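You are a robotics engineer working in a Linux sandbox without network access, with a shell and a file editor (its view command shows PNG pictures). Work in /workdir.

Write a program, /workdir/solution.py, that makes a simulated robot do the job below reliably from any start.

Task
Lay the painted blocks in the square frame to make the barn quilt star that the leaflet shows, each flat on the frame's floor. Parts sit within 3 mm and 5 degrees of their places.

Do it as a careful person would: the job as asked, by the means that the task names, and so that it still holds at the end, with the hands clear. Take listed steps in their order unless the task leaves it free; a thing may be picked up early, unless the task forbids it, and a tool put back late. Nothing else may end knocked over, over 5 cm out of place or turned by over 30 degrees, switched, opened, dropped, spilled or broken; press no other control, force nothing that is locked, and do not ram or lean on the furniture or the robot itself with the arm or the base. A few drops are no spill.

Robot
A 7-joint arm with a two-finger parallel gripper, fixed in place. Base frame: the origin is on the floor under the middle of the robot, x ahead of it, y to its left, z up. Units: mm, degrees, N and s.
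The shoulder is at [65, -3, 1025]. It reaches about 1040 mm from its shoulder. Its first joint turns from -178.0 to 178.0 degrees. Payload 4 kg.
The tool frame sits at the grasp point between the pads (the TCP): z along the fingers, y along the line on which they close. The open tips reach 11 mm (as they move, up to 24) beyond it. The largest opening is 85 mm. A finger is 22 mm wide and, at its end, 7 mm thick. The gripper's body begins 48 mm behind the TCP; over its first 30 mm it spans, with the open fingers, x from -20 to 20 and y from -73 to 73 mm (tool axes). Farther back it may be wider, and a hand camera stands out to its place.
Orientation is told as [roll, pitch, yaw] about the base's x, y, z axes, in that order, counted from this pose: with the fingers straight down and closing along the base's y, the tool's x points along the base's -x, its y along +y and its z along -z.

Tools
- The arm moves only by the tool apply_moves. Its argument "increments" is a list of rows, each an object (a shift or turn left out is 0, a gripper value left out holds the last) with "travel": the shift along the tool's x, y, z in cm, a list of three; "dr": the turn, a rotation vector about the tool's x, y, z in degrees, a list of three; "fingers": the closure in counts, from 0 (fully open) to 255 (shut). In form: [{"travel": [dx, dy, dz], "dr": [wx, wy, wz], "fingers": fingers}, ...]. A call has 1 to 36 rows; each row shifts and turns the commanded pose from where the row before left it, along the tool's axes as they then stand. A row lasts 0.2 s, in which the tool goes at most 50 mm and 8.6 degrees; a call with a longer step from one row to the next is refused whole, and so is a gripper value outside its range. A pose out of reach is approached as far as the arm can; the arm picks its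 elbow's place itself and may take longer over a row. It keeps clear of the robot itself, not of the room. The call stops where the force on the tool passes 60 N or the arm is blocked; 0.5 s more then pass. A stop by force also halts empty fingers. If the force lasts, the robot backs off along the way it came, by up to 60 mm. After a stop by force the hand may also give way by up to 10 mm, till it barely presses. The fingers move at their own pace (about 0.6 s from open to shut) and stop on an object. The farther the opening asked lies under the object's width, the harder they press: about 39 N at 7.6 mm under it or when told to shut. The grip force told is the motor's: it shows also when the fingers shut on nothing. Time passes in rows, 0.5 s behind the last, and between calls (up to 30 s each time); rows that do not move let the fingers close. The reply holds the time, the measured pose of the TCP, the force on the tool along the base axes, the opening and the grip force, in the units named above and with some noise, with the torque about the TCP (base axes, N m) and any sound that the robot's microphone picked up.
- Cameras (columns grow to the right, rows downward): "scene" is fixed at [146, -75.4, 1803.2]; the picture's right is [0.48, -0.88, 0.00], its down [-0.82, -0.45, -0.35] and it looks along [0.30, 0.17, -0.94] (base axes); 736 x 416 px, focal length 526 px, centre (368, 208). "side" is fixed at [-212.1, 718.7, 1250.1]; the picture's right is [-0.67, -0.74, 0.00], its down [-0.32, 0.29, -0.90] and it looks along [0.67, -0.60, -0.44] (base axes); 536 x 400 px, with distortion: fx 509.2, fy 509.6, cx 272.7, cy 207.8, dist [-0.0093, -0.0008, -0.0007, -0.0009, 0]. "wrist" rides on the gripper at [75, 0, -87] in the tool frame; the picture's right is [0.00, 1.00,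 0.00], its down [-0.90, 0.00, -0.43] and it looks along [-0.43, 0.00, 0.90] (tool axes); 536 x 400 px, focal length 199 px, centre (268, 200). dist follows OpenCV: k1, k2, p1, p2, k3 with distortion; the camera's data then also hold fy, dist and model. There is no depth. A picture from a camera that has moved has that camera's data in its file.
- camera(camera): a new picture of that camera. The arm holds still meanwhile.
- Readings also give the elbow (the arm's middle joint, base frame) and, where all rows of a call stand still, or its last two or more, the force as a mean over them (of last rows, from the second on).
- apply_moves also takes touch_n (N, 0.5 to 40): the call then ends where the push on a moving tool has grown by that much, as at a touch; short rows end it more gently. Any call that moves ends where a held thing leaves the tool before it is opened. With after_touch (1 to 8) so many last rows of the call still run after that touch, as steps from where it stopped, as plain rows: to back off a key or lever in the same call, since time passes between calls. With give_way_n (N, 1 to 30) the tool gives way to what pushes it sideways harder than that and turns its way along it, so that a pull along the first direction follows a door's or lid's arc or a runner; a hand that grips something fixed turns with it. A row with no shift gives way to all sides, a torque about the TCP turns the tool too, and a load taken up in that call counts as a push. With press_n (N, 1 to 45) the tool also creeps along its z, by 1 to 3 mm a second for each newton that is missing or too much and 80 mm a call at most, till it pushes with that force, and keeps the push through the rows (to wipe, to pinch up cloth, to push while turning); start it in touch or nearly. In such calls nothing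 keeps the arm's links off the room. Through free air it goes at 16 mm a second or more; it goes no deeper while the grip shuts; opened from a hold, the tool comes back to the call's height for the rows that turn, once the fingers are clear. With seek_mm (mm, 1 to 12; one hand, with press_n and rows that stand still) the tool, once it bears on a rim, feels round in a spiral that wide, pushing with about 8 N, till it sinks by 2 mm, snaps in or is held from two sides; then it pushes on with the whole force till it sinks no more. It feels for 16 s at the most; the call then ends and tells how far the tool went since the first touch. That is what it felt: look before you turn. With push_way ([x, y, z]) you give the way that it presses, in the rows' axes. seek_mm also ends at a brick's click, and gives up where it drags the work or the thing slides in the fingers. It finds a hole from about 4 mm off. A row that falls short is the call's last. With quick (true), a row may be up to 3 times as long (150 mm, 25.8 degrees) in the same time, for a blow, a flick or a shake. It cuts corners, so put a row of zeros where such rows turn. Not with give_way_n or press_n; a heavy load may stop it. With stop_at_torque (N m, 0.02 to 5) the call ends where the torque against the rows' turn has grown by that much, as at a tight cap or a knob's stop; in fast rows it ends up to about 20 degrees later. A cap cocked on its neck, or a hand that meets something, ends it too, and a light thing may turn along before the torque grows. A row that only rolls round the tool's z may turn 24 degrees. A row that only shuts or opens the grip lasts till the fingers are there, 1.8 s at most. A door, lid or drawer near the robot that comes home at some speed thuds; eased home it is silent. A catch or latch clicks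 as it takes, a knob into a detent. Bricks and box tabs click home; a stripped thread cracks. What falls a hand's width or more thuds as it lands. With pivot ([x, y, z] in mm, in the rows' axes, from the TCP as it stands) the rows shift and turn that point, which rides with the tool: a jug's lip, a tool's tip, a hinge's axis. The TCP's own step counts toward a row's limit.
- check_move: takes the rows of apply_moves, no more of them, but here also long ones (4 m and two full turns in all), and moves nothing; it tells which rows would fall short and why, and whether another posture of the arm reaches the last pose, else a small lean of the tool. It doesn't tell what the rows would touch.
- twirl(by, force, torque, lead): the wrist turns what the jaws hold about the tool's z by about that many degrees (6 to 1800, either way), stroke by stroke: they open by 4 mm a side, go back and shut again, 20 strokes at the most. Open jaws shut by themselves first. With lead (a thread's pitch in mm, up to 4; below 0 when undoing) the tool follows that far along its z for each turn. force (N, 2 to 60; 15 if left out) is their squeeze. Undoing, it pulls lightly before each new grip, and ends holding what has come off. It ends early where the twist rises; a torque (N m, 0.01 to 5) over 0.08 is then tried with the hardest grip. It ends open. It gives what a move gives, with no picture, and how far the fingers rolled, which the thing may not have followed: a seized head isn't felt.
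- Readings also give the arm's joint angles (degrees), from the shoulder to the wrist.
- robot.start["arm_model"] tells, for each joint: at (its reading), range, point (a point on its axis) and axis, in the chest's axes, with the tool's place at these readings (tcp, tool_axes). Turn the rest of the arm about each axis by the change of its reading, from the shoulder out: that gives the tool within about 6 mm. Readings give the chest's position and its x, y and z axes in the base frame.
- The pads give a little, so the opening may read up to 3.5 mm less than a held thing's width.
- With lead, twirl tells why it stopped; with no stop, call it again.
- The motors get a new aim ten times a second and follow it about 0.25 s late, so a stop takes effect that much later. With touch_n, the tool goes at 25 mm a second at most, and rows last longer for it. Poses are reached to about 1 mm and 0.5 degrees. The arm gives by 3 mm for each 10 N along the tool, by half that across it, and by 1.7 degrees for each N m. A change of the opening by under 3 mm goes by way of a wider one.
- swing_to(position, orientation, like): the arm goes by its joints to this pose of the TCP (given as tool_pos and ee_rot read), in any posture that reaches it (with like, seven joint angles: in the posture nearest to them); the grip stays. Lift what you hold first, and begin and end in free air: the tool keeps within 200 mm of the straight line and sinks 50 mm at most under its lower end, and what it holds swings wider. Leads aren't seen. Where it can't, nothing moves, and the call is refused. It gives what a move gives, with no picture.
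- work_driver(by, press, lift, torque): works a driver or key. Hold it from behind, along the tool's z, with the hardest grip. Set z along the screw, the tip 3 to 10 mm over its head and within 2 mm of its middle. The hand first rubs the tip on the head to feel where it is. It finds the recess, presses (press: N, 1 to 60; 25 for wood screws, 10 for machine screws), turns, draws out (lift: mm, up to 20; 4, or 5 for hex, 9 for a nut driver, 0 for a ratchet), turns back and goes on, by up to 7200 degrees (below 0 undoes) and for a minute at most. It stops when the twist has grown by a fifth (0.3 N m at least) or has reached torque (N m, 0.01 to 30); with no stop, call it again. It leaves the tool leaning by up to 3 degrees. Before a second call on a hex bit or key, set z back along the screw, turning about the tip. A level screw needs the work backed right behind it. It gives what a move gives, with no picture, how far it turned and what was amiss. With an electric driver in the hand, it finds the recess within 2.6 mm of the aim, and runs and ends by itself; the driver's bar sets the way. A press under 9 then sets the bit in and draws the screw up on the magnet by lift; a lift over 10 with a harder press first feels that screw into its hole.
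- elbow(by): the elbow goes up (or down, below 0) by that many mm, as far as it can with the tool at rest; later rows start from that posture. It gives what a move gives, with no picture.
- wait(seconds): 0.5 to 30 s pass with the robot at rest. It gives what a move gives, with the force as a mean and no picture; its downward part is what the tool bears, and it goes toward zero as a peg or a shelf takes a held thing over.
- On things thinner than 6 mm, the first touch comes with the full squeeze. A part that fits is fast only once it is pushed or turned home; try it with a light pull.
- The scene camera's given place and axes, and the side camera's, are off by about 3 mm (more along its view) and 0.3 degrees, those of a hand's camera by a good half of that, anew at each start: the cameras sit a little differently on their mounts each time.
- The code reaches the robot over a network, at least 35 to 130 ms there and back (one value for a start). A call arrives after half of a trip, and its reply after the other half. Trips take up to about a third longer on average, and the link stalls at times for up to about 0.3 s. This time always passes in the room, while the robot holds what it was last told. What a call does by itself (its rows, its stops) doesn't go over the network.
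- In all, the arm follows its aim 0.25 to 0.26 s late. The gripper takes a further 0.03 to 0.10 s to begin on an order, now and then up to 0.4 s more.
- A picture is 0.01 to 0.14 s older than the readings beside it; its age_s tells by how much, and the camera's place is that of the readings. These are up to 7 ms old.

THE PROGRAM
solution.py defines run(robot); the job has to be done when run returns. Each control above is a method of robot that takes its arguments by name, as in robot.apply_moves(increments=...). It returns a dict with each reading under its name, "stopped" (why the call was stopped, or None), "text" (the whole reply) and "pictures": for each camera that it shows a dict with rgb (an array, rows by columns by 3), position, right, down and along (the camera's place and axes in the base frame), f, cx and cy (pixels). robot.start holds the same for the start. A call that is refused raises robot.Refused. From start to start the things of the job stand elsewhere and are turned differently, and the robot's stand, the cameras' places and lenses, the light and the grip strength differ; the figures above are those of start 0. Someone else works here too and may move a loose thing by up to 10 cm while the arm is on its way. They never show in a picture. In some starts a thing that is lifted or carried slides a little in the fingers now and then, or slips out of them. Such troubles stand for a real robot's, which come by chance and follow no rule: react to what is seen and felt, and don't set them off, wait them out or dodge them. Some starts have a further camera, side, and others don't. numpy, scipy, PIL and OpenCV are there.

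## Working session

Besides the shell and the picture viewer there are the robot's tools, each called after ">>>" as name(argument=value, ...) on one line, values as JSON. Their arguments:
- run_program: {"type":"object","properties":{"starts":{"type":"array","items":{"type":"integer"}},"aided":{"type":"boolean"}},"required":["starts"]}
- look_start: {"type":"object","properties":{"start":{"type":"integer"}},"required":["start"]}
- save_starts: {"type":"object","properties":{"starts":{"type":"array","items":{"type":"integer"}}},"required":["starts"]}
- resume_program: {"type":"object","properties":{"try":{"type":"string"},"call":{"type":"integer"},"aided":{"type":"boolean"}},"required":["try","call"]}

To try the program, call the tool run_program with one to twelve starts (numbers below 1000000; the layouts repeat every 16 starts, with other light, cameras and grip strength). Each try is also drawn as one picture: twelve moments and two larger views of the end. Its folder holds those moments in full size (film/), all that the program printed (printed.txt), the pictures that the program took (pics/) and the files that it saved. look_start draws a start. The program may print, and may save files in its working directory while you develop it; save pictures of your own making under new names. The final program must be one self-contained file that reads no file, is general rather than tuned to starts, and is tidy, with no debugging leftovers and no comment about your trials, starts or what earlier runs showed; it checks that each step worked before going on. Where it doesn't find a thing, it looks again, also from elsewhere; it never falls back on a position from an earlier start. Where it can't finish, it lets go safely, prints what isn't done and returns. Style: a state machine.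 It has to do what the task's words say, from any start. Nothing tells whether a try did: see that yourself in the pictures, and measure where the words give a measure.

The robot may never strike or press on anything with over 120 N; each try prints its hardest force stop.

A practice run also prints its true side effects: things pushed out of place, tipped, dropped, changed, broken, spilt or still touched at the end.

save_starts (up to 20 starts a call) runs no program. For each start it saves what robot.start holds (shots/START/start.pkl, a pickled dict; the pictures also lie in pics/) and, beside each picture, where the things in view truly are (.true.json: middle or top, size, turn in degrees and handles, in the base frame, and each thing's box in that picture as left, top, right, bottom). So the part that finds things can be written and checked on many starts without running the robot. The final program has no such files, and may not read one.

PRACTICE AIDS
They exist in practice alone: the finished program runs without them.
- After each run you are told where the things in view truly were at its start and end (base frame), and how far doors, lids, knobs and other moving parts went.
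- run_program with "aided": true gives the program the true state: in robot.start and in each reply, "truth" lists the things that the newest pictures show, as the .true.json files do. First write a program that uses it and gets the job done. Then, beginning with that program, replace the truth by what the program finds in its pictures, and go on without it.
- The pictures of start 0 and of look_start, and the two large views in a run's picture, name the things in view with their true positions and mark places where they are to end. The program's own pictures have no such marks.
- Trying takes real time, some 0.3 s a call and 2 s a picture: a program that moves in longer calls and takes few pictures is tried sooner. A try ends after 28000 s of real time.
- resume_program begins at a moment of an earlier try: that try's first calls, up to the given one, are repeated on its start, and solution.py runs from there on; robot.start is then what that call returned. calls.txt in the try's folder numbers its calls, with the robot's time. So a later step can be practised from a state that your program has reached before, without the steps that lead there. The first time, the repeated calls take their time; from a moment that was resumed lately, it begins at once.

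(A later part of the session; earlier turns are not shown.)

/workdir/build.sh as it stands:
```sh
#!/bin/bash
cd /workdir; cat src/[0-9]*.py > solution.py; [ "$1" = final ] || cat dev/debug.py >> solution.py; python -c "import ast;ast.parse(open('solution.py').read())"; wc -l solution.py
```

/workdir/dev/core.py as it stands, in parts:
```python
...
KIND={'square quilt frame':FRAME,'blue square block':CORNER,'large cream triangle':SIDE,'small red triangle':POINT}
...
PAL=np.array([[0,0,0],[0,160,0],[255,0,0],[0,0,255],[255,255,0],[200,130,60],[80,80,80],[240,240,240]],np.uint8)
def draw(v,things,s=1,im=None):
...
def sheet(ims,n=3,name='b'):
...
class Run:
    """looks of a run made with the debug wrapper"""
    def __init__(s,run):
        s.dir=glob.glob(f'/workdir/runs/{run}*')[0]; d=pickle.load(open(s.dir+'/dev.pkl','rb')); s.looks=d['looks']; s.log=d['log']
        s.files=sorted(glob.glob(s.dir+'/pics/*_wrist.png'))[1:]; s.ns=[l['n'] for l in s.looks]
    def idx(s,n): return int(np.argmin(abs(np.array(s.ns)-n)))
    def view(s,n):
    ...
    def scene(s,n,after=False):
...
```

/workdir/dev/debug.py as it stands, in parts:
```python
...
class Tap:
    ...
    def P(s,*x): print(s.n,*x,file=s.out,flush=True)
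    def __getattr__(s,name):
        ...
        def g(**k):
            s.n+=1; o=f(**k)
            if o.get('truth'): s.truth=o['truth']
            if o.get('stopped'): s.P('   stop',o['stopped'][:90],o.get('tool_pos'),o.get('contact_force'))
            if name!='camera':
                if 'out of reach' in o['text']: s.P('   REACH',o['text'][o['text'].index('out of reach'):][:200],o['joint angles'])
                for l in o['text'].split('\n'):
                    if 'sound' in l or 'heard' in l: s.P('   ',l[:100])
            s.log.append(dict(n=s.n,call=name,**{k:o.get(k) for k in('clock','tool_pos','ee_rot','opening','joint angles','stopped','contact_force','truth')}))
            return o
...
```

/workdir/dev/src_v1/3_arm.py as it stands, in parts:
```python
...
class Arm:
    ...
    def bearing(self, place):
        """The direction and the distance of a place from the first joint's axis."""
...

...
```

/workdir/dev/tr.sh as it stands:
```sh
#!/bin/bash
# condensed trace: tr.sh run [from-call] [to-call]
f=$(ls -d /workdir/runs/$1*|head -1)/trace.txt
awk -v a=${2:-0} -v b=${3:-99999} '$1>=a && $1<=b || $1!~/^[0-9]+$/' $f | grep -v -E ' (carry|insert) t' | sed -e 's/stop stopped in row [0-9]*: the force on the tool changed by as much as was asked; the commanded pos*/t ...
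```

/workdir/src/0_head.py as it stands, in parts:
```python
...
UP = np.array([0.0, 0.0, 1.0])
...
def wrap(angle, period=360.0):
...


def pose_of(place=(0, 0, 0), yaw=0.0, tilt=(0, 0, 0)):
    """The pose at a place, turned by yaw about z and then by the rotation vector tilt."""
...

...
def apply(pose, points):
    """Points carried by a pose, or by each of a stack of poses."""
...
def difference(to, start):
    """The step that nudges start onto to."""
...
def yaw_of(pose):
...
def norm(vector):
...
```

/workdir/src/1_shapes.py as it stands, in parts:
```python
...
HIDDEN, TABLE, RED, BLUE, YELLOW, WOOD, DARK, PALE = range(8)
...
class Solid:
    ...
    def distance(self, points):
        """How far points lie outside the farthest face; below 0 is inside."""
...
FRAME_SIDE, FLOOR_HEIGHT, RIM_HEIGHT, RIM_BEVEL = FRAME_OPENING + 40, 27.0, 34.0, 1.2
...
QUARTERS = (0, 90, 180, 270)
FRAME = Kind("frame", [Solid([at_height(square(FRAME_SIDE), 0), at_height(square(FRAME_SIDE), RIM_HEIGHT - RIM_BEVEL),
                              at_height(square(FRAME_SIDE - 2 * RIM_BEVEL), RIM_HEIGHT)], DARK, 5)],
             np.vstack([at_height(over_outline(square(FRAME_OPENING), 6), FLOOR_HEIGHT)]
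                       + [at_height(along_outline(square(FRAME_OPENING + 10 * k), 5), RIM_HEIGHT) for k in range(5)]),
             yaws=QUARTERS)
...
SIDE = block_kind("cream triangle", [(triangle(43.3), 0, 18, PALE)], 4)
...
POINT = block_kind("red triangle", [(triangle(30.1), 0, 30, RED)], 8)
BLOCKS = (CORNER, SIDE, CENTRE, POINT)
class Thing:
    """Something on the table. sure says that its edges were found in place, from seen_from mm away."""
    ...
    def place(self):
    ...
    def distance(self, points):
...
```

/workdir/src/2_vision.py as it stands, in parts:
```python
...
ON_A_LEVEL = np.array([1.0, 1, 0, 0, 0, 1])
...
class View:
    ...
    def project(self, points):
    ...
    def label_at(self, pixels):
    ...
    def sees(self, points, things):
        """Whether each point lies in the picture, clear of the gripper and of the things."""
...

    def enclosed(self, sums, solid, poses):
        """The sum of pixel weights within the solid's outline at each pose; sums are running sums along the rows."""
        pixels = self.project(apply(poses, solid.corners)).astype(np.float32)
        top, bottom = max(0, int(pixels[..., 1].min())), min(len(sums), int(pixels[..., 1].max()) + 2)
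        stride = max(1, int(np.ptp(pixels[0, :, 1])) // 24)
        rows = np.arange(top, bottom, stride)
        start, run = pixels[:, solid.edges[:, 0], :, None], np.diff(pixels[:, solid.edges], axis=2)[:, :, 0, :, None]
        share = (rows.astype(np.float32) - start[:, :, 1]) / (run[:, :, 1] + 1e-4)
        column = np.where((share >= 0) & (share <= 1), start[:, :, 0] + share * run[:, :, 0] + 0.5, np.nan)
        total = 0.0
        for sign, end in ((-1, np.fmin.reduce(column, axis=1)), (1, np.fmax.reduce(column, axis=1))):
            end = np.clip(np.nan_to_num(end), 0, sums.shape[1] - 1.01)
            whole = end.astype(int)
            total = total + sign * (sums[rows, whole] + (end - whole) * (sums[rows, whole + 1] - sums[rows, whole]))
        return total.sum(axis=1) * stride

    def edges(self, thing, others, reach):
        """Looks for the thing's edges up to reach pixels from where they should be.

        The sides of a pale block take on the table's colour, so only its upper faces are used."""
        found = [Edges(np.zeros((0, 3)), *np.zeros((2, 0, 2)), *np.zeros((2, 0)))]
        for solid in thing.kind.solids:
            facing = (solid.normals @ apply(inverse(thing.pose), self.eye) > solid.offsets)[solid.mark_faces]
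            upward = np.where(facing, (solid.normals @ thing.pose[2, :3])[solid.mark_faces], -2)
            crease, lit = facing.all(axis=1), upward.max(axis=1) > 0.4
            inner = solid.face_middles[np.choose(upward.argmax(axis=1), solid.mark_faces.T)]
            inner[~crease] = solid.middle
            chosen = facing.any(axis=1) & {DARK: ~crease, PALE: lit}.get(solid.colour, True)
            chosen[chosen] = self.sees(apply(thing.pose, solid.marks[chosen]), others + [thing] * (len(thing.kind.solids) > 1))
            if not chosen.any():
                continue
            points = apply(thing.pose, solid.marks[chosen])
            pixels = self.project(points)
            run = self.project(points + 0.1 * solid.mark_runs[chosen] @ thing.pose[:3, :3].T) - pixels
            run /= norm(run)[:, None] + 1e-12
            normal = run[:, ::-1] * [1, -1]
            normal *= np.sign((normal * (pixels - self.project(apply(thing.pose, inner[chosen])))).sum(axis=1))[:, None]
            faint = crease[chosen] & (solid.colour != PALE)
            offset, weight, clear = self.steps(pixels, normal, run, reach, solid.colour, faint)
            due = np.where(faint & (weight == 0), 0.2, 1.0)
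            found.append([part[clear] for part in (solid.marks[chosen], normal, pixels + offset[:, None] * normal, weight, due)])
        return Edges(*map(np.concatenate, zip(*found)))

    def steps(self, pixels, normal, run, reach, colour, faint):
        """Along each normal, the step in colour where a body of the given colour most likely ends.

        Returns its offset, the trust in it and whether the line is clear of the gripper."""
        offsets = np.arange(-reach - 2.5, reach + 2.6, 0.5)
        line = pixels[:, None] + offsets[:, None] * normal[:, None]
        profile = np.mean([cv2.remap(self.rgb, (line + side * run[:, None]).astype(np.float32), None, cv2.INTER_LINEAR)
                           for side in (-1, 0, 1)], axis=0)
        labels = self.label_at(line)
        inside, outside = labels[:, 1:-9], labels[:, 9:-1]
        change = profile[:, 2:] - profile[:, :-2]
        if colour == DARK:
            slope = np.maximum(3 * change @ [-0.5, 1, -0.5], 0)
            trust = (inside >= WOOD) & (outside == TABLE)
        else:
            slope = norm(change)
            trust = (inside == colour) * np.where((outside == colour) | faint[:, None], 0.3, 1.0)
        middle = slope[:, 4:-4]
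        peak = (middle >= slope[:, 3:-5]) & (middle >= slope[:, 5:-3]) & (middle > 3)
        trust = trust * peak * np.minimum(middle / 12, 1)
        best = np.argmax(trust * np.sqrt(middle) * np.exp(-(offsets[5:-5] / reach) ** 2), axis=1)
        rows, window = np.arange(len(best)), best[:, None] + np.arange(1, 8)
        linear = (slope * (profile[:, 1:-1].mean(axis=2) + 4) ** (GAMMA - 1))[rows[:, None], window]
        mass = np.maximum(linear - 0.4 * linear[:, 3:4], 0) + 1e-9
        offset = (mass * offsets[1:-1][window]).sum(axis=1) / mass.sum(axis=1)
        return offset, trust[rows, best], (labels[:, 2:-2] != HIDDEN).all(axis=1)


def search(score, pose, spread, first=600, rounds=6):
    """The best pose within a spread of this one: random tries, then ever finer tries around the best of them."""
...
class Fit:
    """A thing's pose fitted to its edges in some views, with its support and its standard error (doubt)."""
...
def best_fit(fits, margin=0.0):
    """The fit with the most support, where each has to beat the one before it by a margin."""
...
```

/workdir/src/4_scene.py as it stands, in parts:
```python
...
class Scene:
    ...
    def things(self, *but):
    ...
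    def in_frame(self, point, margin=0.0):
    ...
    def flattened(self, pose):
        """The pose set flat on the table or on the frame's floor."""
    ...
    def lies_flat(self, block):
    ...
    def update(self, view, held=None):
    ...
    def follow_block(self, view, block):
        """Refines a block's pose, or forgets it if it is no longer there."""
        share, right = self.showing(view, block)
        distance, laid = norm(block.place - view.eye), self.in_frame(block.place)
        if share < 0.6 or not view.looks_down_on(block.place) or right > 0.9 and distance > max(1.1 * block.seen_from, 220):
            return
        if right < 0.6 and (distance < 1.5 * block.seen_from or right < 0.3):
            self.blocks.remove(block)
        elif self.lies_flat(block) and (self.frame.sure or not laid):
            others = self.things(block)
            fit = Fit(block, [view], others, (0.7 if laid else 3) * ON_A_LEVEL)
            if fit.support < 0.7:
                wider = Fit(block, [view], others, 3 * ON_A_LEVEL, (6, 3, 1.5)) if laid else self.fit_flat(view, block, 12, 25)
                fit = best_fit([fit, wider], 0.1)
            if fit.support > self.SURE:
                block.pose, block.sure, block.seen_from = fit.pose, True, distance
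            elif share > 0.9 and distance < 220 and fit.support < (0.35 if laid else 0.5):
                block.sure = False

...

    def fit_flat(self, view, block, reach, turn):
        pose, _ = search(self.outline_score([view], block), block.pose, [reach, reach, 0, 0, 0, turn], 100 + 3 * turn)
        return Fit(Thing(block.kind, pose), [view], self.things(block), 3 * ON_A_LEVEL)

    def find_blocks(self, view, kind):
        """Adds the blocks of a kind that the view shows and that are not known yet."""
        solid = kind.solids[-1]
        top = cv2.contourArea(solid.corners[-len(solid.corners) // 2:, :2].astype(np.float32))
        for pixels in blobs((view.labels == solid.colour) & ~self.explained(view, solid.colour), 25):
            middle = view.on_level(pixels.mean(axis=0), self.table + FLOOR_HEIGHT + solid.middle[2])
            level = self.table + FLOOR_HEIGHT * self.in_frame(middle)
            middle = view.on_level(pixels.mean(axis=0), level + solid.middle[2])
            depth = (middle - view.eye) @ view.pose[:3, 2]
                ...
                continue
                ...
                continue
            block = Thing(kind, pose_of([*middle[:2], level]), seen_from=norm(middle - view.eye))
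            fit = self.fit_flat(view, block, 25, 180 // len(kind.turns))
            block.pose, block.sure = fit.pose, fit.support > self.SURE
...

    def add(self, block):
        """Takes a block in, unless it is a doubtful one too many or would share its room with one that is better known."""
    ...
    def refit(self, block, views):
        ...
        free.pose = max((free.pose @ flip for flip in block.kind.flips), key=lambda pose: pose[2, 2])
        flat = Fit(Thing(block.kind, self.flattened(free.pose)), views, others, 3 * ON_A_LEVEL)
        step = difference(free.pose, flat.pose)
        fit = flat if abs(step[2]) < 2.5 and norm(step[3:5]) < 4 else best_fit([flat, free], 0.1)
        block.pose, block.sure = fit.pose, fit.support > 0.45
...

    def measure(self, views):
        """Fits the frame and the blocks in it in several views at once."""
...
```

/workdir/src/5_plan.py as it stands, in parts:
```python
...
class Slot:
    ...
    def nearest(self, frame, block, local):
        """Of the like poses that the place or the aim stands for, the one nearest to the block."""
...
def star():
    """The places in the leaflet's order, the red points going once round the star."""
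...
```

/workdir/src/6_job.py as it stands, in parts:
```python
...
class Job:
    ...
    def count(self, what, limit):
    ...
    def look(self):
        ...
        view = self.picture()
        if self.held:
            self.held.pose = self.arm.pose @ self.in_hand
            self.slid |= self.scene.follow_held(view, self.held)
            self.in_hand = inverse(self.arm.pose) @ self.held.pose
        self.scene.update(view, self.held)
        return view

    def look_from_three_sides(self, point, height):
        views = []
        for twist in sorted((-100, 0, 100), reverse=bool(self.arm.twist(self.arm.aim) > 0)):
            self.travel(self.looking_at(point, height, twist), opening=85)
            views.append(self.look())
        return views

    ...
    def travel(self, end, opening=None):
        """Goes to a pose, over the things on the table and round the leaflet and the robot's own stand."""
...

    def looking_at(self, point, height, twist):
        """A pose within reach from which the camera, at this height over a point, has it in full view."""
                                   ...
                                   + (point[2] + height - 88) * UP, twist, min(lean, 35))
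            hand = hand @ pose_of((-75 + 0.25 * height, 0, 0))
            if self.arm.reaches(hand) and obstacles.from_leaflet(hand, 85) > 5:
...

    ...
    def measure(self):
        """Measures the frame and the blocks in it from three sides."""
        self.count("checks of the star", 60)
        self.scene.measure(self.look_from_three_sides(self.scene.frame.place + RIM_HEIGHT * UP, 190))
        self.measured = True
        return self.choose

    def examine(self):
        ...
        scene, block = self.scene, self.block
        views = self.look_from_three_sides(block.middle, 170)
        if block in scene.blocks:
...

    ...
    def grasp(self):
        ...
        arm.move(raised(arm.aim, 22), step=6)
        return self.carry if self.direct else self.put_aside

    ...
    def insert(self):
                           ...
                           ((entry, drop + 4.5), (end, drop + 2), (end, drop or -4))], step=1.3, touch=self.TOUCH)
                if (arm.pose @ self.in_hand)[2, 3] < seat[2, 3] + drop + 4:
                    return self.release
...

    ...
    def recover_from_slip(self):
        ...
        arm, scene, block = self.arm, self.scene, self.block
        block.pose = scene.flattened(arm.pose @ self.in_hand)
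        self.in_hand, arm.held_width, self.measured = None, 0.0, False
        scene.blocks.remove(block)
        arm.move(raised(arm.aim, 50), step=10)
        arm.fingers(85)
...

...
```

```bash
cd /workdir/dev; cat > r2.py <<'EOF'
from core import *
R=Run('014_start0'); ns=[n for n in R.ns if 475<n<=481]; V=[R.view(n) for n in ns]; s=R.scene(ns[-1])
T=[t for t in V[-1].l['truth'] if 'cream' in t['name']]; print([(t['centre'],t['yaw']) for t in T])
for b in s.blocks:
    if b.kind is SIDE:
        o=s.things(b); free=Fit(b,V,o,[3,3,3,6,6,6],(4,2,1.5)); fl=Fit(b,V,o,3*ON_A_LEVEL); fl2=Fit(Thing(SIDE,s.flattened(free.pose)),V,o,3*ON_A_LEVEL)
        print(b.place,'free',difference(free.pose,b.pose),round(free.support,2),'flat',difference(fl.pose,b.pose)[[0,1,5]],round(fl.support,2),'flat2',difference(fl2.pose,b.pose)[[0,1,5]],round(fl2.support,2))
ims=[]
for v in V:
    im=cv2.resize(v.rgb.astype(np.uint8),None,fx=2.4,fy=2.4,interpolation=cv2.INTER_CUBIC)
    for b in s.blocks:
        if b.kind is SIDE:
            e=v.edges(b,s.things(b),3)
            for p,q,w in zip(v.project(apply(b.pose,e.points)),e.pixels,e.weights):
                cv2.circle(im,tuple(np.rint((p+.5)*2.4-.5).astype(int).tolist()),1,(0,255,255),-1)
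                if w>0: cv2.circle(im,tuple(np.rint((q+.5)*2.4-.5).astype(int).tolist()),1,(0,255,0),-1)
    c=(v.project(s.frame.place+[0,0,45])*2.4).astype(int); ims.append(im[max(c[1]-280,0):max(c[1]-280,0)+560,c[0]-280:c[0]+280])
sheet(ims,3)
EOF
python r2.py
```

```text
[([526.0, 31.0, 776.0], 0.0), ([597.0, 100.0, 776.0], 90.0), ([528.0, 169.0, 776.0], 180.0), ([459.0, 100.0, 776.0], -90.0)]
[531.73 168.11 767.  ] free [0. 0. 0. 0. 0. 0.] 0.0 flat [0. 0. 0.] 0.0 flat2 [0. 0. 0.] 0.0
[596.4  100.01 767.  ] free [ 0.58 -0.11  0.4  -0.5   0.15  0.07] 0.04 flat [ 0.35  0.64 -0.33] 0.06 flat2 [0.96 0.39 0.6 ] 0.04
[459.46  99.92 767.  ] free [0. 0. 0. 0. 0. 0.] 0.0 flat [0. 0. 0.] 0.0 flat2 [ 0.  0. -0.] 0.0
[526.93  31.25 767.  ] free [ 0.21 -0.69 -2.31  4.38 -4.56 -1.99] 0.02 flat [ 0.61  0.3  -1.93] 0.0 flat2 [ 0.25  0.43 -3.1 ] 0.0
```

View /workdir/v/b.png

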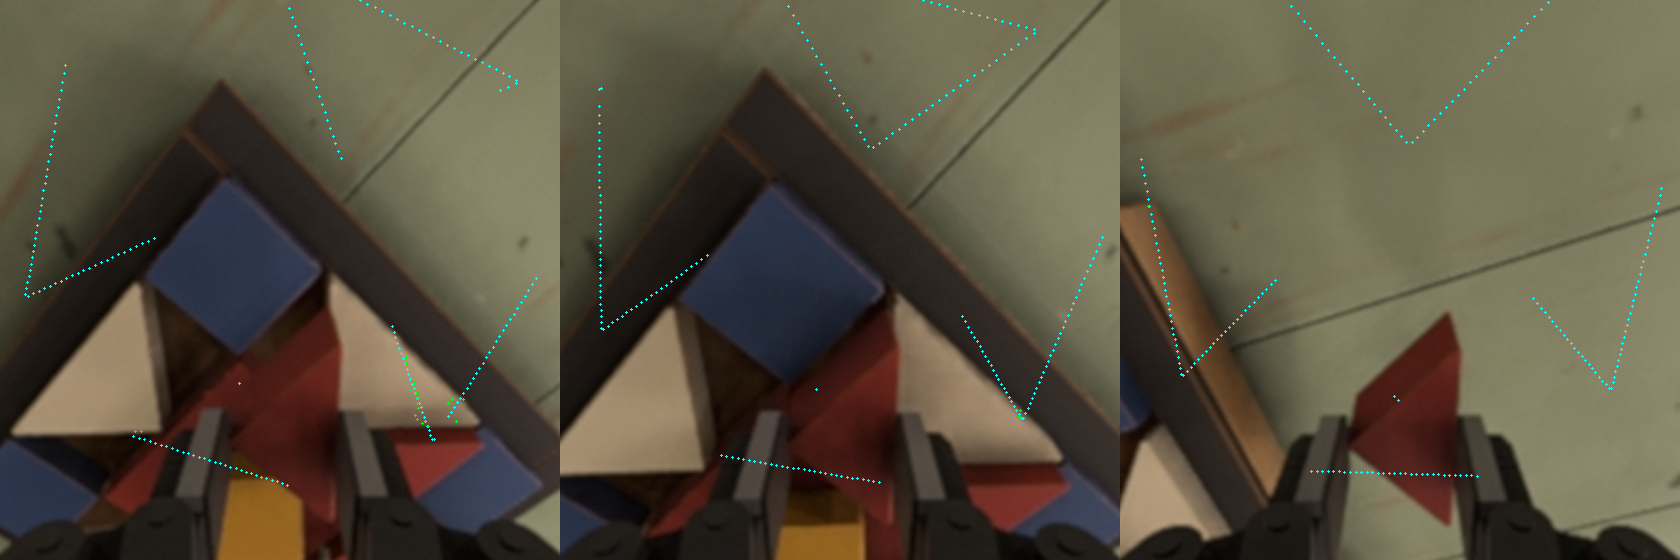

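```bash
cd /workdir/dev; ls ../runs/014_start0/pics | grep wrist.png | sort -n | tail -2; sed -i "s|s.files=sorted(glob.glob(s.dir+'/pics/\*_wrist.png'))\[1:\]|s.files=sorted(glob.glob(s.dir+'/pics/*_wrist.png'),key=lambda f:int(f.split('/')[-1].split('_')[0]))[1:]|" core.py; python r2.py
```

```text
1106_wrist.png
1108_wrist.png
[([526.0, 31.0, 776.0], 0.0), ([597.0, 100.0, 776.0], 90.0), ([528.0, 169.0, 776.0], 180.0), ([459.0, 100.0, 776.0], -90.0)]
[531.73 168.11 767.  ] free [ 0.76  0.43 -1.4  -0.63 -0.05 -0.02] 0.76 flat [-1.02  0.6  -0.  ] 0.62 flat2 [-0.06  0.51  0.02] 0.73
[596.4  100.01 767.  ] free [-0.62  0.44  0.65 -0.18  2.48 -0.21] 0.68 flat [ 0.1   0.46 -0.14] 0.67 flat2 [ 0.11  0.42 -0.14] 0.67
[459.46  99.92 767.  ] free [-0.59  0.1  -0.68 -0.39  0.24  0.19] 0.96 flat [-0.34  0.22  0.05] 0.96 flat2 [-0.34  0.21  0.04] 0.96
[526.93  31.25 767.  ] free [-0.4   0.12  0.06  0.66  0.01 -0.08] 0.87 flat [-0.38 -0.05 -0.08] 0.87 flat2 [-0.44 -0.03 -0.06] 0.86
```

View /workdir/v/b.png

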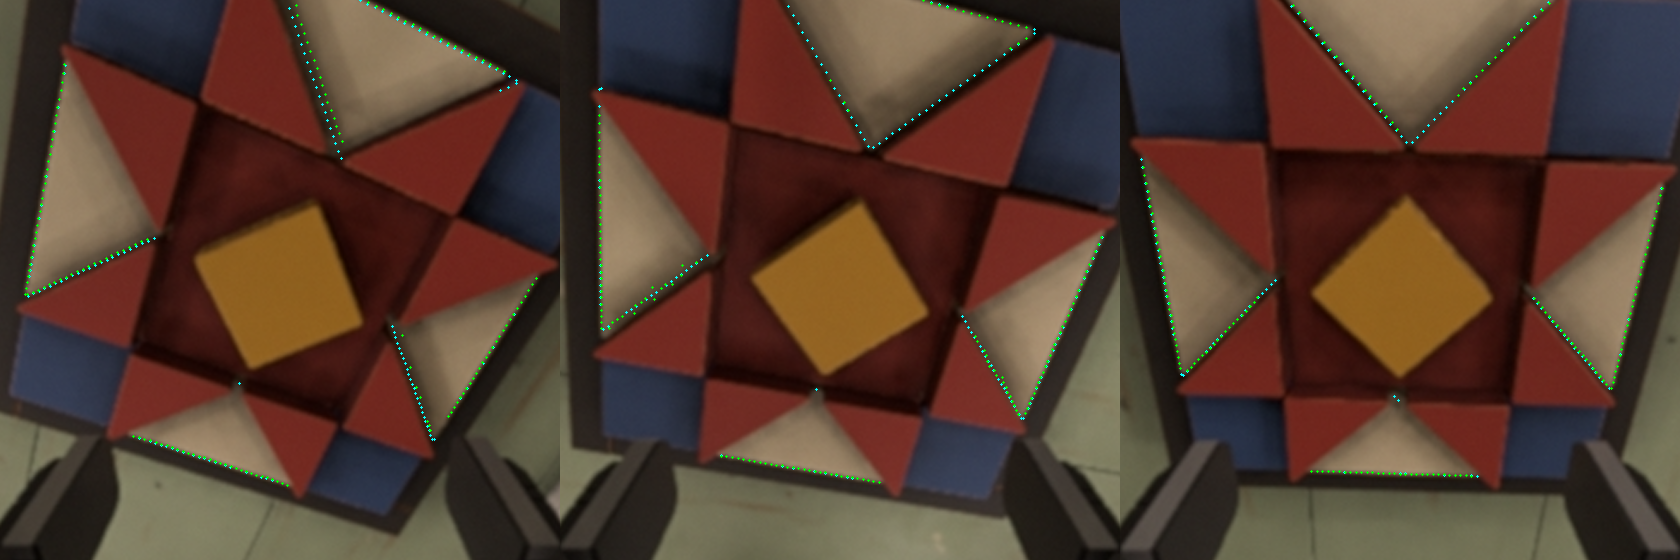

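```bash
cd /workdir/dev; cat > r3.py <<'EOF'
from core import *
R=Run('014_start0'); ns=[n for n in R.ns if 475<n<=481]; V=[R.view(n) for n in ns]; s=R.scene(ns[0]); 
ims=[];L=[]
for v in V[:2]:
    b=min((b for b in s.blocks if b.kind is SIDE),key=lambda b:norm(b.place[:2]-[528,169])); print(b.place)
    c=v.project(b.place+[0,0,18]).astype(int); y0=max(c[1]-45,0); sl=(slice(y0,y0+90),slice(c[0]-65,c[0]+65))
    im=draw(v,[b],6,np.clip((v.rgb/255)**.6*255,0,255).astype(np.uint8)); ims.append(im[sl[0].start*6:sl[0].stop*6,sl[1].start*6:sl[1].stop*6]); L.append(cv2.resize(PAL[v.labels][sl],None,fx=6,fy=6,interpolation=0))
    for side in (-1,1):
        p=np.array([side*21.6,0,18]); n=np.array([side,1,0])/2**.5
        pts=apply(b.pose,[p+n*t for t in np.arange(-6,4.1,.7)]); px=v.project(pts).astype(np.float32)
        print(side,v.sees(apply(b.pose,[p]),s.things(b)),cv2.remap(v.rgb,px[None],None,cv2.INTER_LINEAR)[0].round().astype(int).T,v.label_at(px),sep='\n')
sheet(ims+L,2)
EOF
python r3.py
```

```text
[527.34 168.59 767.  ]
-1
[ True]
[[126 123 119 115 109 101  94  87  75  57  40  40  54  77  95]
 [106 103 100  97  91  85  79  73  62  44  24  17  21  32  41]
 [ 82  80  78  75  71  66  62  58  48  32  14   9  11  21  29]]
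[7 7 7 7 7 7 7 7 7 6 5 5 2 2 2]
1
[ True]
[[ 89  82  73  63  56  54  51  48  51  63  80  95 104 106 107]
 [ 74  69  61  52  45  44  41  35  31  32  35  38  39  38  37]
 [ 55  50  44  36  32  31  29  23  20  21  24  27  29  29  29]]
[7 7 7 6 6 6 5 5 5 5 2 2 2 2 2]
[527.34 168.59 767.  ]
-1
[False]
[[125 120 115 110 106 105 105 105 106 105 107 110 112 112 112]
 [104 101  97  92  88  84  79  68  56  45  40  40  41  39  39]
 [ 81  79  76  72  69  66  62  53  43  34  30  29  30  29  30]]
[7 7 7 7 7 7 7 5 5 2 2 2 2 2 2]
1
[ True]
[[105 101  96  92  86  80  73  65  55  47  45  62  81  98 108]
 [ 88  84  81  77  72  67  60  53  42  29  20  25  34  41  43]
 [ 67  64  62  58  54  50  45  39  30  19  11  16  24  31  34]]
[7 7 7 7 7 7 6 6 5 5 5 2 2 2 2]
```

View /workdir/v/b.png

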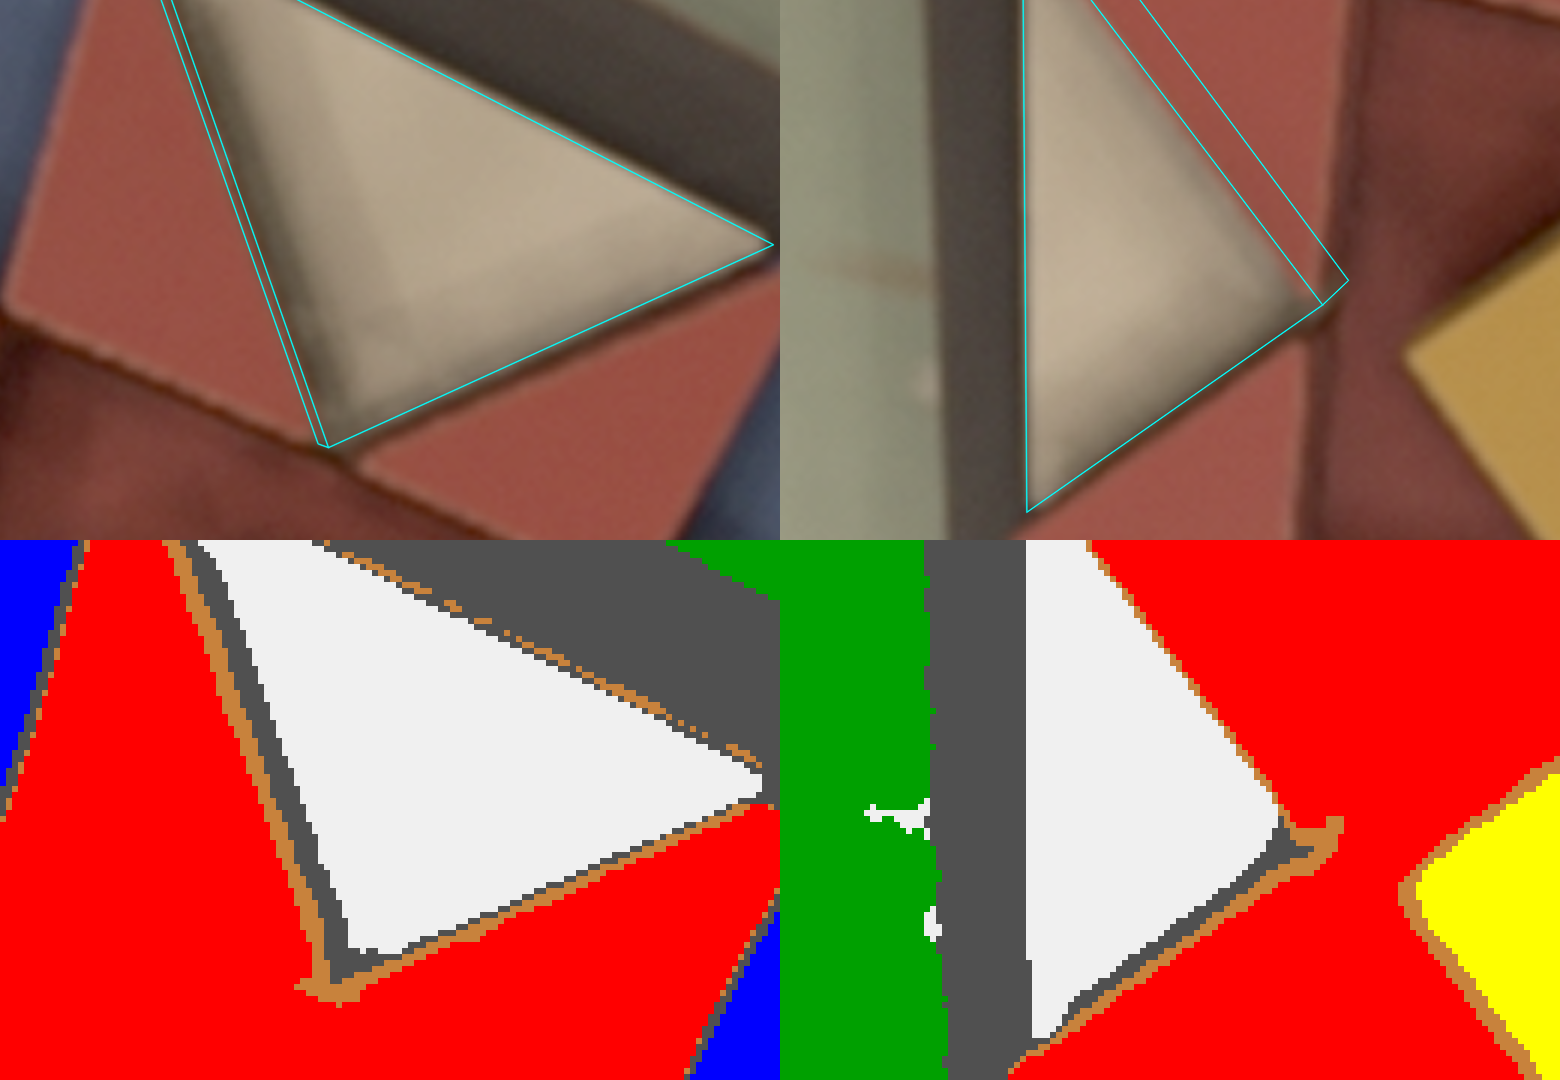

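```bash
cd /workdir/dev; ./tr.sh 014_start9 225 260 | cut -c1-170| head -14; cat > ev.py <<'EOF'
from core import *
SL=star()
def errors(T,frame=None):
    """true error of each listed block against its place; frame = refined estimate or the listed one"""
    f=[t for t in T if 'frame' in t['name']]
    if frame is None: frame=Thing(FRAME,pose_of(np.array(f[0]['centre'])-[0,0,17],f[0]['yaw']))
    out=[]
    for t in T:
        k=KIND.get(t['name'])
        if k in (None,FRAME): continue
        b=Thing(k,pose_of(np.array(t['centre'])-[0,0,k.height/2],t['yaw']))
        e,i=min(((difference(b.pose,sl.nearest(frame,b,sl.place)),i) for i,sl in enumerate(SL) if sl.kind is k),key=lambda x:norm(x[0][:2]))
        out.append((i,np.r_[frame.pose[:3,:3].T@e[:3],e[5]]))
    return out
if __name__=='__main__':
  for run in sys.argv[1:]:
    R=Run(run); fr=R.scene(R.ns[-1]).frame; E=errors(R.looks[-1]['truth'],fr)
    E.sort(key=lambda x:-norm(x[1][:2])); print(run,len(E),'max %.1f mm %.1f deg z %.1f'%(norm(E[0][1][:2]),max(abs(e[3]) for _,e in E),max(abs(e[2]) for _,e in E)),' '.join('%d:%.1f'%(i,norm(e[:2])) for i,e in E[:5]))
EOF
python ev.py 014_start1 014_start3 014_start4 014_start8 014_start10 014_start5
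python - <<'EOF'
from ev import *
import re
for run in('014_start0','014_start5'):
    R=Run(run); tr=open(R.dir+'/trace.txt').read().split('\n'); out=[]
    for ln in tr:
        m=re.match(r'(\d+) slide t\d+ (\w+) +\[(\S+) (\S+)',ln)
        if m:
            n=int(m[1]); p=np.array([float(m[3]),float(m[4])]); P=[]
            for k in (n+2,n+8):
                T=R.looks[R.idx(k)]['truth']; t=min(T,key=lambda t:norm(np.array(t['centre'][:2])-p)); P.append(np.array(t['centre'][:2]))
            s=R.scene(n+2,True); 
            b=min(s.blocks,key=lambda b:norm(b.place[:2]-p)); b0=min(R.scene(n+2).blocks,key=lambda b:norm(b.place[:2]-p))
            out.append('%s want %s got %s'%(m[2],(R.scene(n+8).block.place[:2]-b.place[:2]).round(1),P[1]-P[0]))
    print(run,*out[:12],sep='\n  ')
EOF
```

```text
231 touch [558.4, 147.2, 812.8] [0.6, 1.1, -0.3]
231 release t341 red [556.9 146.6 788.8 45.1 0.1]
235 PLACED 9 [0.6 -0.4 -0.3] True True
235 approach t345 red [330.6 83.4 740.2 124.0 0.0]
237 grasp t348 slot 10 direct w58 lean 0 cost 3 open 70
245 recover_from_slip t357
246 stop stopped in row 3: the held thing left the tool; the commanded pose is now the measured one [346.9, 94.7, 812.9] [0.2, 0.2, -0.4]
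246 recover_from_slip t358
246 Traceback (most recent call last):
 File "solution.py", line 1754, in run
 try: job.run()
 ~~~~~~~^^
 File "solution.py", line 1153, in run
 state = state()
014_start1 15 max 3.1 mm 0.8 deg z 0.0 7:3.1 11:1.9 4:1.8 14:1.6 12:1.4
014_start3 15 max 2.8 mm 0.7 deg z 0.1 5:2.8 4:1.8 15:1.8 11:1.4 7:1.3
014_start4 15 max 3.9 mm 0.8 deg z 0.3 5:3.9 11:1.4 0:1.3 7:1.2 15:1.1
014_start8 15 max 3.6 mm 0.2 deg z 0.1 5:3.6 4:2.9 10:2.0 15:1.9 7:1.6
014_start10 15 max 3.0 mm 0.9 deg z 0.2 5:3.0 11:2.1 10:2.0 6:1.4 9:1.3
014_start5 15 max 3.7 mm 0.8 deg z 0.3 5:3.7 4:3.6 16:1.7 14:1.4 7:1.4
014_start0
  crea want [0. 0.] got [-2.  0.]
  crea want [0. 0.] got [-1. -3.]
  crea want [0. 0.] got [0. 1.]
  crea want [0. 0.] got [ 0. -1.]
  red want [0. 0.] got [0. 0.]
  crea want [0. 0.] got [3. 0.]
  crea want [0. 0.] got [ 0. -1.]
  crea want [0. 0.] got [0. 3.]
  crea want [0. 0.] got [ 0. -3.]
  crea want [0. 0.] got [1. 0.]
  crea want [0. 0.] got [-1.  3.]
  red want [0. 0.] got [0. 0.]
014_start5
  blue want [0. 0.] got [2. 0.]
  crea want [0. 0.] got [-2.  0.]
  crea want [0. 0.] got [-1.  2.]
  crea want [0. 0.] got [1. 0.]
  crea want [0. 0.] got [0. 0.]
  crea want [0. 0.] got [-1.  0.]
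  crea want [0. 0.] got [1. 0.]
  crea want [0. 0.] got [-1.  0.]
  crea want [0. 0.] got [0. 0.]
  crea want [0. 0.] got [0. 0.]
  red want [0. 0.] got [0. 0.]
  crea want [0. 0.] got [-1. -3.]
```

```bash
cd /workdir/dev; python - <<'EOF'
from ev import *
import re
for run in '1 3 4 8 10 5 0'.split():
    R=Run('014_start'+run); tr=open(R.dir+'/trace.txt').read()
    n=int(re.search(r'(\d+) +PLACED 16',tr)[1]); l=R.looks[R.idx(n+2)]; E=errors(l['truth'],R.scene(n+2).frame); E.sort(key=lambda x:-norm(x[1][:2]))
    print(run,'before slides:',' '.join('%d:%.1f'%(i,norm(e[:2])) for i,e in E[:4]),'| slides',tr.count(' slide t'),'SLID',tr.count('SLID'),'aside',tr.count(' put_aside'),'slip',tr.count('recover_from'),'inserts',tr.count(' insert t'),'exam',tr.count(' examine'))
for run,a,b in(('014_start9',238,247),('014_start0',290,300)):
    R=Run(run)
    for o in R.log:
        if a<=o['n']<=b: print(o['n'],o['call'],o['clock'],o['tool_pos'],o['opening'],o['contact_force'])
ims=[]
for run,ns in(('014_start9',(240,243,244)),('014_start0',(293,296,301))):
    R=Run(run)
    for n in ns: v=R.view(n); ims.append(cv2.putText(np.ascontiguousarray(cv2.resize(v.rgb.astype(np.uint8),None,fx=2,fy=2)[200:600,300:780]),str(v.n),(5,20),0,.7,(255,255,0),2))
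sheet(ims,3)
EOF
```

```text
1 before slides: 11:2.3 9:2.0 12:1.7 5:1.6 | slides 5 SLID 0 aside 1 slip 0 inserts 17 exam 1
3 before slides: 5:3.1 15:1.8 11:1.6 4:1.4 | slides 2 SLID 0 aside 1 slip 0 inserts 19 exam 0
4 before slides: 5:4.2 11:1.5 0:1.3 1:1.3 | slides 4 SLID 0 aside 0 slip 0 inserts 18 exam 0
8 before slides: 5:3.9 10:2.4 6:2.1 11:1.8 | slides 6 SLID 0 aside 1 slip 0 inserts 22 exam 0
10 before slides: 7:3.3 5:2.6 16:1.9 12:1.8 | slides 6 SLID 0 aside 1 slip 0 inserts 20 exam 0
5 before slides: 11:2.1 16:1.6 14:1.5 7:1.4 | slides 24 SLID 0 aside 1 slip 0 inserts 22 exam 1
0 before slides: 6:2.4 13:1.8 14:1.4 4:1.4 | slides 41 SLID 2 aside 3 slip 1 inserts 22 exam 0
238 apply_moves 349.6 [346.9, 93.1, 802.5] 69.8 [0.0, 0.1, 0.4]
239 apply_moves 351.4 [347.2, 94.1, 780.0] 69.8 [-0.4, -0.1, -0.6]
240 camera None None None None
241 apply_moves 352.7 [347.2, 94.0, 780.3] 69.8 [-0.1, 0.1, 0.7]
242 apply_moves 353.7 [346.7, 94.8, 780.3] 69.8 [0.0, 0.7, -0.4]
243 apply_moves 355.2 [346.7, 94.7, 780.3] 58.2 [0.3, -0.7, 0.5]
244 camera None None None None
245 apply_moves 357.0 [346.7, 95.1, 802.1] 47.9 [0.1, 0.5, -0.3]
246 apply_moves 358.1 [346.9, 94.7, 812.9] 0.0 [0.2, 0.2, -0.4]
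290 apply_moves 429.7 [630.6, 385.2, 800.1] 70.5 [0.6, 0.1, -0.1]
291 apply_moves 431.5 [630.8, 385.3, 778.3] 70.5 [-0.2, -0.6, 0.0]
292 camera None None None None
293 apply_moves 432.7 [629.7, 386.0, 779.9] 70.5 [-0.1, -0.1, -0.2]
294 apply_moves 433.7 [629.5, 385.9, 779.4] 70.5 [-0.7, 0.2, 0.3]
295 apply_moves 435.2 [629.6, 385.9, 779.6] 58.5 [-1.0, -0.6, -0.2]
296 camera None None None None
297 apply_moves 437.0 [630.4, 384.8, 801.6] 58.5 [0.7, 0.8, -0.5]
298 apply_moves 438.9 [589.9, 267.6, 830.2] 0.0 [2.5, -1.2, 2.8]
299 apply_moves 440.7 [590.1, 270.6, 879.1] 0.0 [-0.3, 0.5, 0.0]
300 apply_moves 442.1 [590.1, 270.7, 879.9] 85.2 [-1.0, 0.3, -0.1]
```

View /workdir/v/b.png

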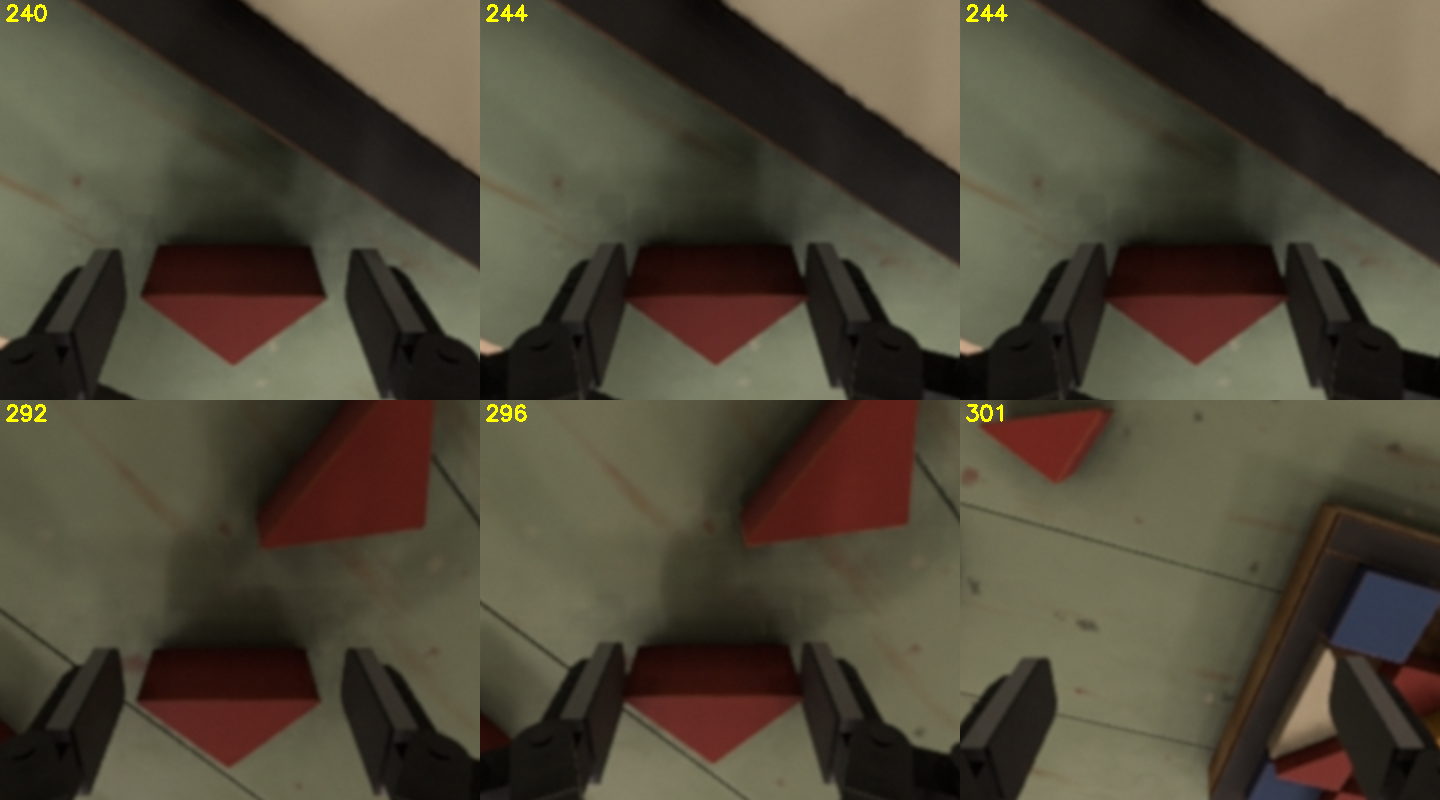

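```bash
cd /workdir/dev; cat > w5.py <<'EOF'
from ev import *
import re
# when do laid blocks truly move, and in which state?
for run in sys.argv[1:]:
    R=Run(run); prev={}; fr=R.scene(R.ns[-1]).frame; out=[]
    st=[(int(m[1]),m[2]) for m in re.finditer(r'(?m)^(\d+) (slide|insert|grasp|release|measure) ',open(R.dir+'/trace.txt').read())]
    for l in R.looks:
        if l['n']<30: continue
        for i,e in errors(l['truth'],fr):
            if norm(e[:2])>7 or abs(e[2])>1.5: continue
            if i in prev and norm((e-prev[i])*[1,1,0,.7])>1.5:
                out.append('%d %s %d:%.1f>%.1f'%(l['n'],[s for n,s in st if n<l['n']][-1][:3],i,norm(prev[i][:2]),norm(e[:2]))); prev[i]=e
            prev.setdefault(i,e)
    print(run,'; '.join(out[:12]))
EOF
python w5.py 014_start1 014_start3 014_start4 014_start8 014_start10; for s in 1 3 4 8 10; do ./tr.sh 014_start$s | grep -E 'put_aside' ; done; ./tr.sh 014_start0 325 362 | cut -c1-120; ./tr.sh 014_start5 197 215
```

```text
014_start1 230 rel 6:1.9>1.1; 357 rel 6:1.1>0.4; 447 sli 9:1.8>1.1; 447 sli 4:1.5>1.8; 475 sli 7:1.3>3.1
014_start3 290 sli 5:0.9>2.8; 374 ins 7:0.3>1.1
014_start4 335 sli 5:0.7>3.0; 381 sli 7:1.8>1.2
014_start8 345 rel 12:1.0>0.9; 345 rel 6:1.0>2.6; 359 sli 5:0.8>3.0; 373 sli 7:1.4>1.7; 419 rel 7:1.7>2.9; 538 sli 4:0.7>2.9
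014_start10 332 rel 5:1.6>2.1; 438 sli 7:0.8>2.9; 507 sli 7:2.9>0.7; 507 sli 10:2.3>2.0
406 put_aside t642 red [780.4 328.9 740.0 86.1 0.0]
412 put_aside t659 red [866.6 335.5 740.1 -66.7 0.0]
497 put_aside t753 red [212.6 779.2 740.1 -79.8 0.1]
449 put_aside t698 red [256.3 826.4 740.2 105.7 0.0]
336 touch [560.3, 43.7, 816.9] [0.2, 0.5, 0.1]
344 touch [560.1, 44.3, 816.7] [0.5, 0.8, 0.4]
352 touch [560.2, 45.1, 832.6] [0.2, -0.4, -0.1]
358 touch [559.6, 44.7, 832.4] [0.4, 0.5, 0.3]
359 put_aside t521 red [560.9 42.9 789.4 -44.8 0.5]
197 PLACED 6 [-0.9 0.5 0.1] True True
197 approach t293 crea [526.4 -102.1 740.3 134.8 0.0]
199 grasp t296 slot 7 direct w43 lean 0 cost 0 open 55
201 touch [525.5, -102.3, 777.8] [-0.7, -0.6, 0.4]
204 examine t302 crea [526.1 -103.4 740.3 135.0 0.0]
210 approach t314 crea [533.2 -100.8 740.3 -90.0 0.0]
212 grasp t317 slot 7 direct w43 lean 0 cost 0 open 55
```

```bash
cd /workdir; cat > /tmp/ed.py <<'EOF'
def sub(f,a,b):
    s=open(f).read(); assert a in s,(f,a); open(f,'w').write(s.replace(a,b))
EOF
cat > /tmp/e1.py <<'EOF'
exec(open('/tmp/ed.py').read())
f='src/2_vision.py'
sub(f,'''            if not chosen.any():
                continue
''','''            chosen[chosen] = self.unshaded(apply(thing.pose, solid.marks[chosen]), others)
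            if not chosen.any():
                continue
''')
sub(f,'''    def enclosed(''','''    def unshaded(self, points, things):
        """Whether the line of sight to each point keeps clear of the dark fringe beside taller blocks."""
        ahead = points + 11 * (self.eye - points) / norm(self.eye - points)[:, None]
        return np.min([np.full(len(points), np.inf)] + [thing.distance(ahead) for thing in things if thing.kind is POINT], axis=0) > 3.2

    def enclosed(''')
sub(f,'''            trust = (inside == colour) * np.where((outside == colour) | faint[:, None], 0.3, 1.0)
''','''            own = (inside == colour) | (colour == PALE) & (inside == DARK) & np.isin(outside, (RED, WOOD))
            trust = own * np.where((outside == colour) | faint[:, None], 0.3, 1.0)
''')
f='src/4_scene.py'
sub(f,"self.fit_flat(view, block, 12, 25)","self.fit_flat(view, block, 14)")
sub(f,"self.fit_flat(view, block, 25, 180 // len(kind.turns))","self.fit_flat(view, block, 25)")
sub(f,'''    def fit_flat(self, view, block, reach, turn):
''','''    def fit_flat(self, view, block, reach):
        turn = 180 // len(block.kind.turns)
''')
sub(f,"if fit.support < 0.7:\n                wider","if fit.support < 0.75:\n                wider")
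sub(f,"self.flattened(free.pose)), views","block.pose if self.lies_flat(block) else self.flattened(free.pose)), views")
sub(f,"best_fit([flat, free], 0.1)","best_fit([flat, free], 0.2)")
sub(f,"flat = Fit(Thing(block.kind, block.pose if self.lies_flat(block) else self.flattened(free.pose)), views, others, 3 * ON_A_LEVEL)",
"start = block.pose if self.lies_flat(block) else self.flattened(free.pose)\n        flat = Fit(Thing(block.kind, start), views, others, 2 * ON_A_LEVEL, (4, 2, 1.5))")
f='src/6_job.py'
sub(f,'''    def look_from_three_sides(self, point, height):
        views = []
        for twist in sorted((-100, 0, 100), reverse=bool(self.arm.twist(self.arm.aim) > 0)):
            self.travel(self.looking_at(point, height, twist), opening=85)
''','''    def look_from_all_sides(self, point, twists, slant):
        views = []
        for twist in sorted(twists, reverse=bool(self.arm.twist(self.arm.aim) > 0)):
            self.travel(self.looking_at(point, 175, twist, slant), opening=85)
''')
sub(f,"def looking_at(self, point, height, twist):","def looking_at(self, point, height, twist, slant=0.25):")
sub(f,"-75 + 0.25 * height","slant * height - 75")
sub(f,'''from three sides."""
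        self.count("checks of the star", 60)
        self.scene.measure(self.look_from_three_sides(self.scene.frame.place + RIM_HEIGHT * UP, 190))
''','''from its four sides."""
        self.count("checks of the star", 60)
        frame = self.scene.frame
        twists = wrap(np.add(QUARTERS, yaw_of(frame.pose) - self.arm.bearing(frame.place)[0])).clip(-155, 155)
        self.scene.measure(self.look_from_all_sides(frame.place + RIM_HEIGHT * UP, twists, 0.6))
''')
sub(f,"self.look_from_three_sides(block.middle, 170)","self.look_from_all_sides(block.middle, (-100, 0, 100), 0.3)")
sub(f,'''        block.pose = scene.flattened(arm.pose @ self.in_hand)
        self.in_hand, arm.held_width, self.measured = None, 0.0, False
        scene.blocks.remove(block)
''','''        if self.held:
            block.pose = scene.flattened(arm.pose @ self.in_hand)
            self.in_hand, arm.held_width, self.measured = None, 0.0, False
            scene.blocks.remove(block)
''')
sub(f,"seat[2, 3] + drop + 4:","seat[2, 3] + drop + 4.5:")
EOF
python /tmp/e1.py; cd dev; cat > r4.py <<'EOF'
from ev import *
import re
# replay of look+measure from the truth plus a lateral shift of the creams
rng=np.random.default_rng(1)
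for run in sys.argv[1:]:
    R=Run(run); tr=open(R.dir+'/trace.txt').read(); E={k:[] for k in BLOCKS}; bad=0; S={k:[] for k in BLOCKS}
    M=[(int(a),int(b)) for a,b in zip(re.findall(r'(?m)^(\d+) measure t',tr),re.findall(r'(?m)^(\d+) +measured',tr))]
    for a,b in M[-4:]:
        V=[R.view(n) for n in R.ns if a<n<=b]; s=R.scene(V[0].n); T={}
        for bl in s.blocks:
            c=[t for t in V[0].l['truth'] if KIND.get(t['name']) is bl.kind and norm(np.array(t['centre'])-bl.middle)<8]
            if c and s.in_frame(bl.place):
                T[bl]=np.array(c[0]['centre'][:2]); bl.pose[:2,3]=T[bl]; bl.pose=bl.pose@pose_of((rng.uniform(-2.5,2.5) if bl.kind is SIDE else 0,0,0))
        for v in V: s.update(v)
        s.measure(V)
        for bl,t in T.items():
            E[bl.kind].append(bl.pose[:2,:2].T@(bl.place[:2]-t)); bad+=not(s.lies_flat(bl) and bl.sure and bl in s.blocks)
    print(run,len(M),'bad',bad,*['%s sd %s max %s'%(k.name[:3],np.std(E[k],0),np.abs(E[k]).max(0)) for k in BLOCKS if E[k]])
EOF
(python r4.py 014_start0 014_start1 014_start3 >/tmp/a.txt & python r4.py 014_start5 014_start8 014_start10 >/tmp/b.txt; wait); cat /tmp/a.txt /tmp/b.txt
```

```text
014_start0 43 bad 0 blu sd [0.21 0.29] max [0.64 0.65] cre sd [0.79 0.31] max [1.59 0.56] red sd [0.41 0.3 ] max [1.16 0.95]
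014_start1 9 bad 0 blu sd [0.42 0.22] max [0.77 0.5 ] cre sd [0.88 0.31] max [1.7  0.72] red sd [0.27 0.43] max [0.49 0.87]
014_start3 4 bad 0 blu sd [0.43 0.2 ] max [0.87 0.4 ] cre sd [0.44 0.34] max [0.99 0.71] red sd [0.47 0.26] max [0.93 0.83]
014_start5 26 bad 0 blu sd [0.26 0.27] max [0.58 0.5 ] cre sd [0.8  0.25] max [1.97 0.54] red sd [0.31 0.3 ] max [0.76 0.83]
014_start8 10 bad 0 blu sd [0.25 0.3 ] max [0.69 0.69] cre sd [0.99 0.44] max [2.   0.93] red sd [0.47 0.25] max [0.7 0.9]
014_start10 7 bad 0 blu sd [0.3  0.32] max [0.62 0.94] cre sd [0.96 0.24] max [2.42 0.6 ] red sd [0.31 0.33] max [0.67 1.01]
```

```bash
cd /workdir; ./build.sh
```

```text
1768 solution.py
```

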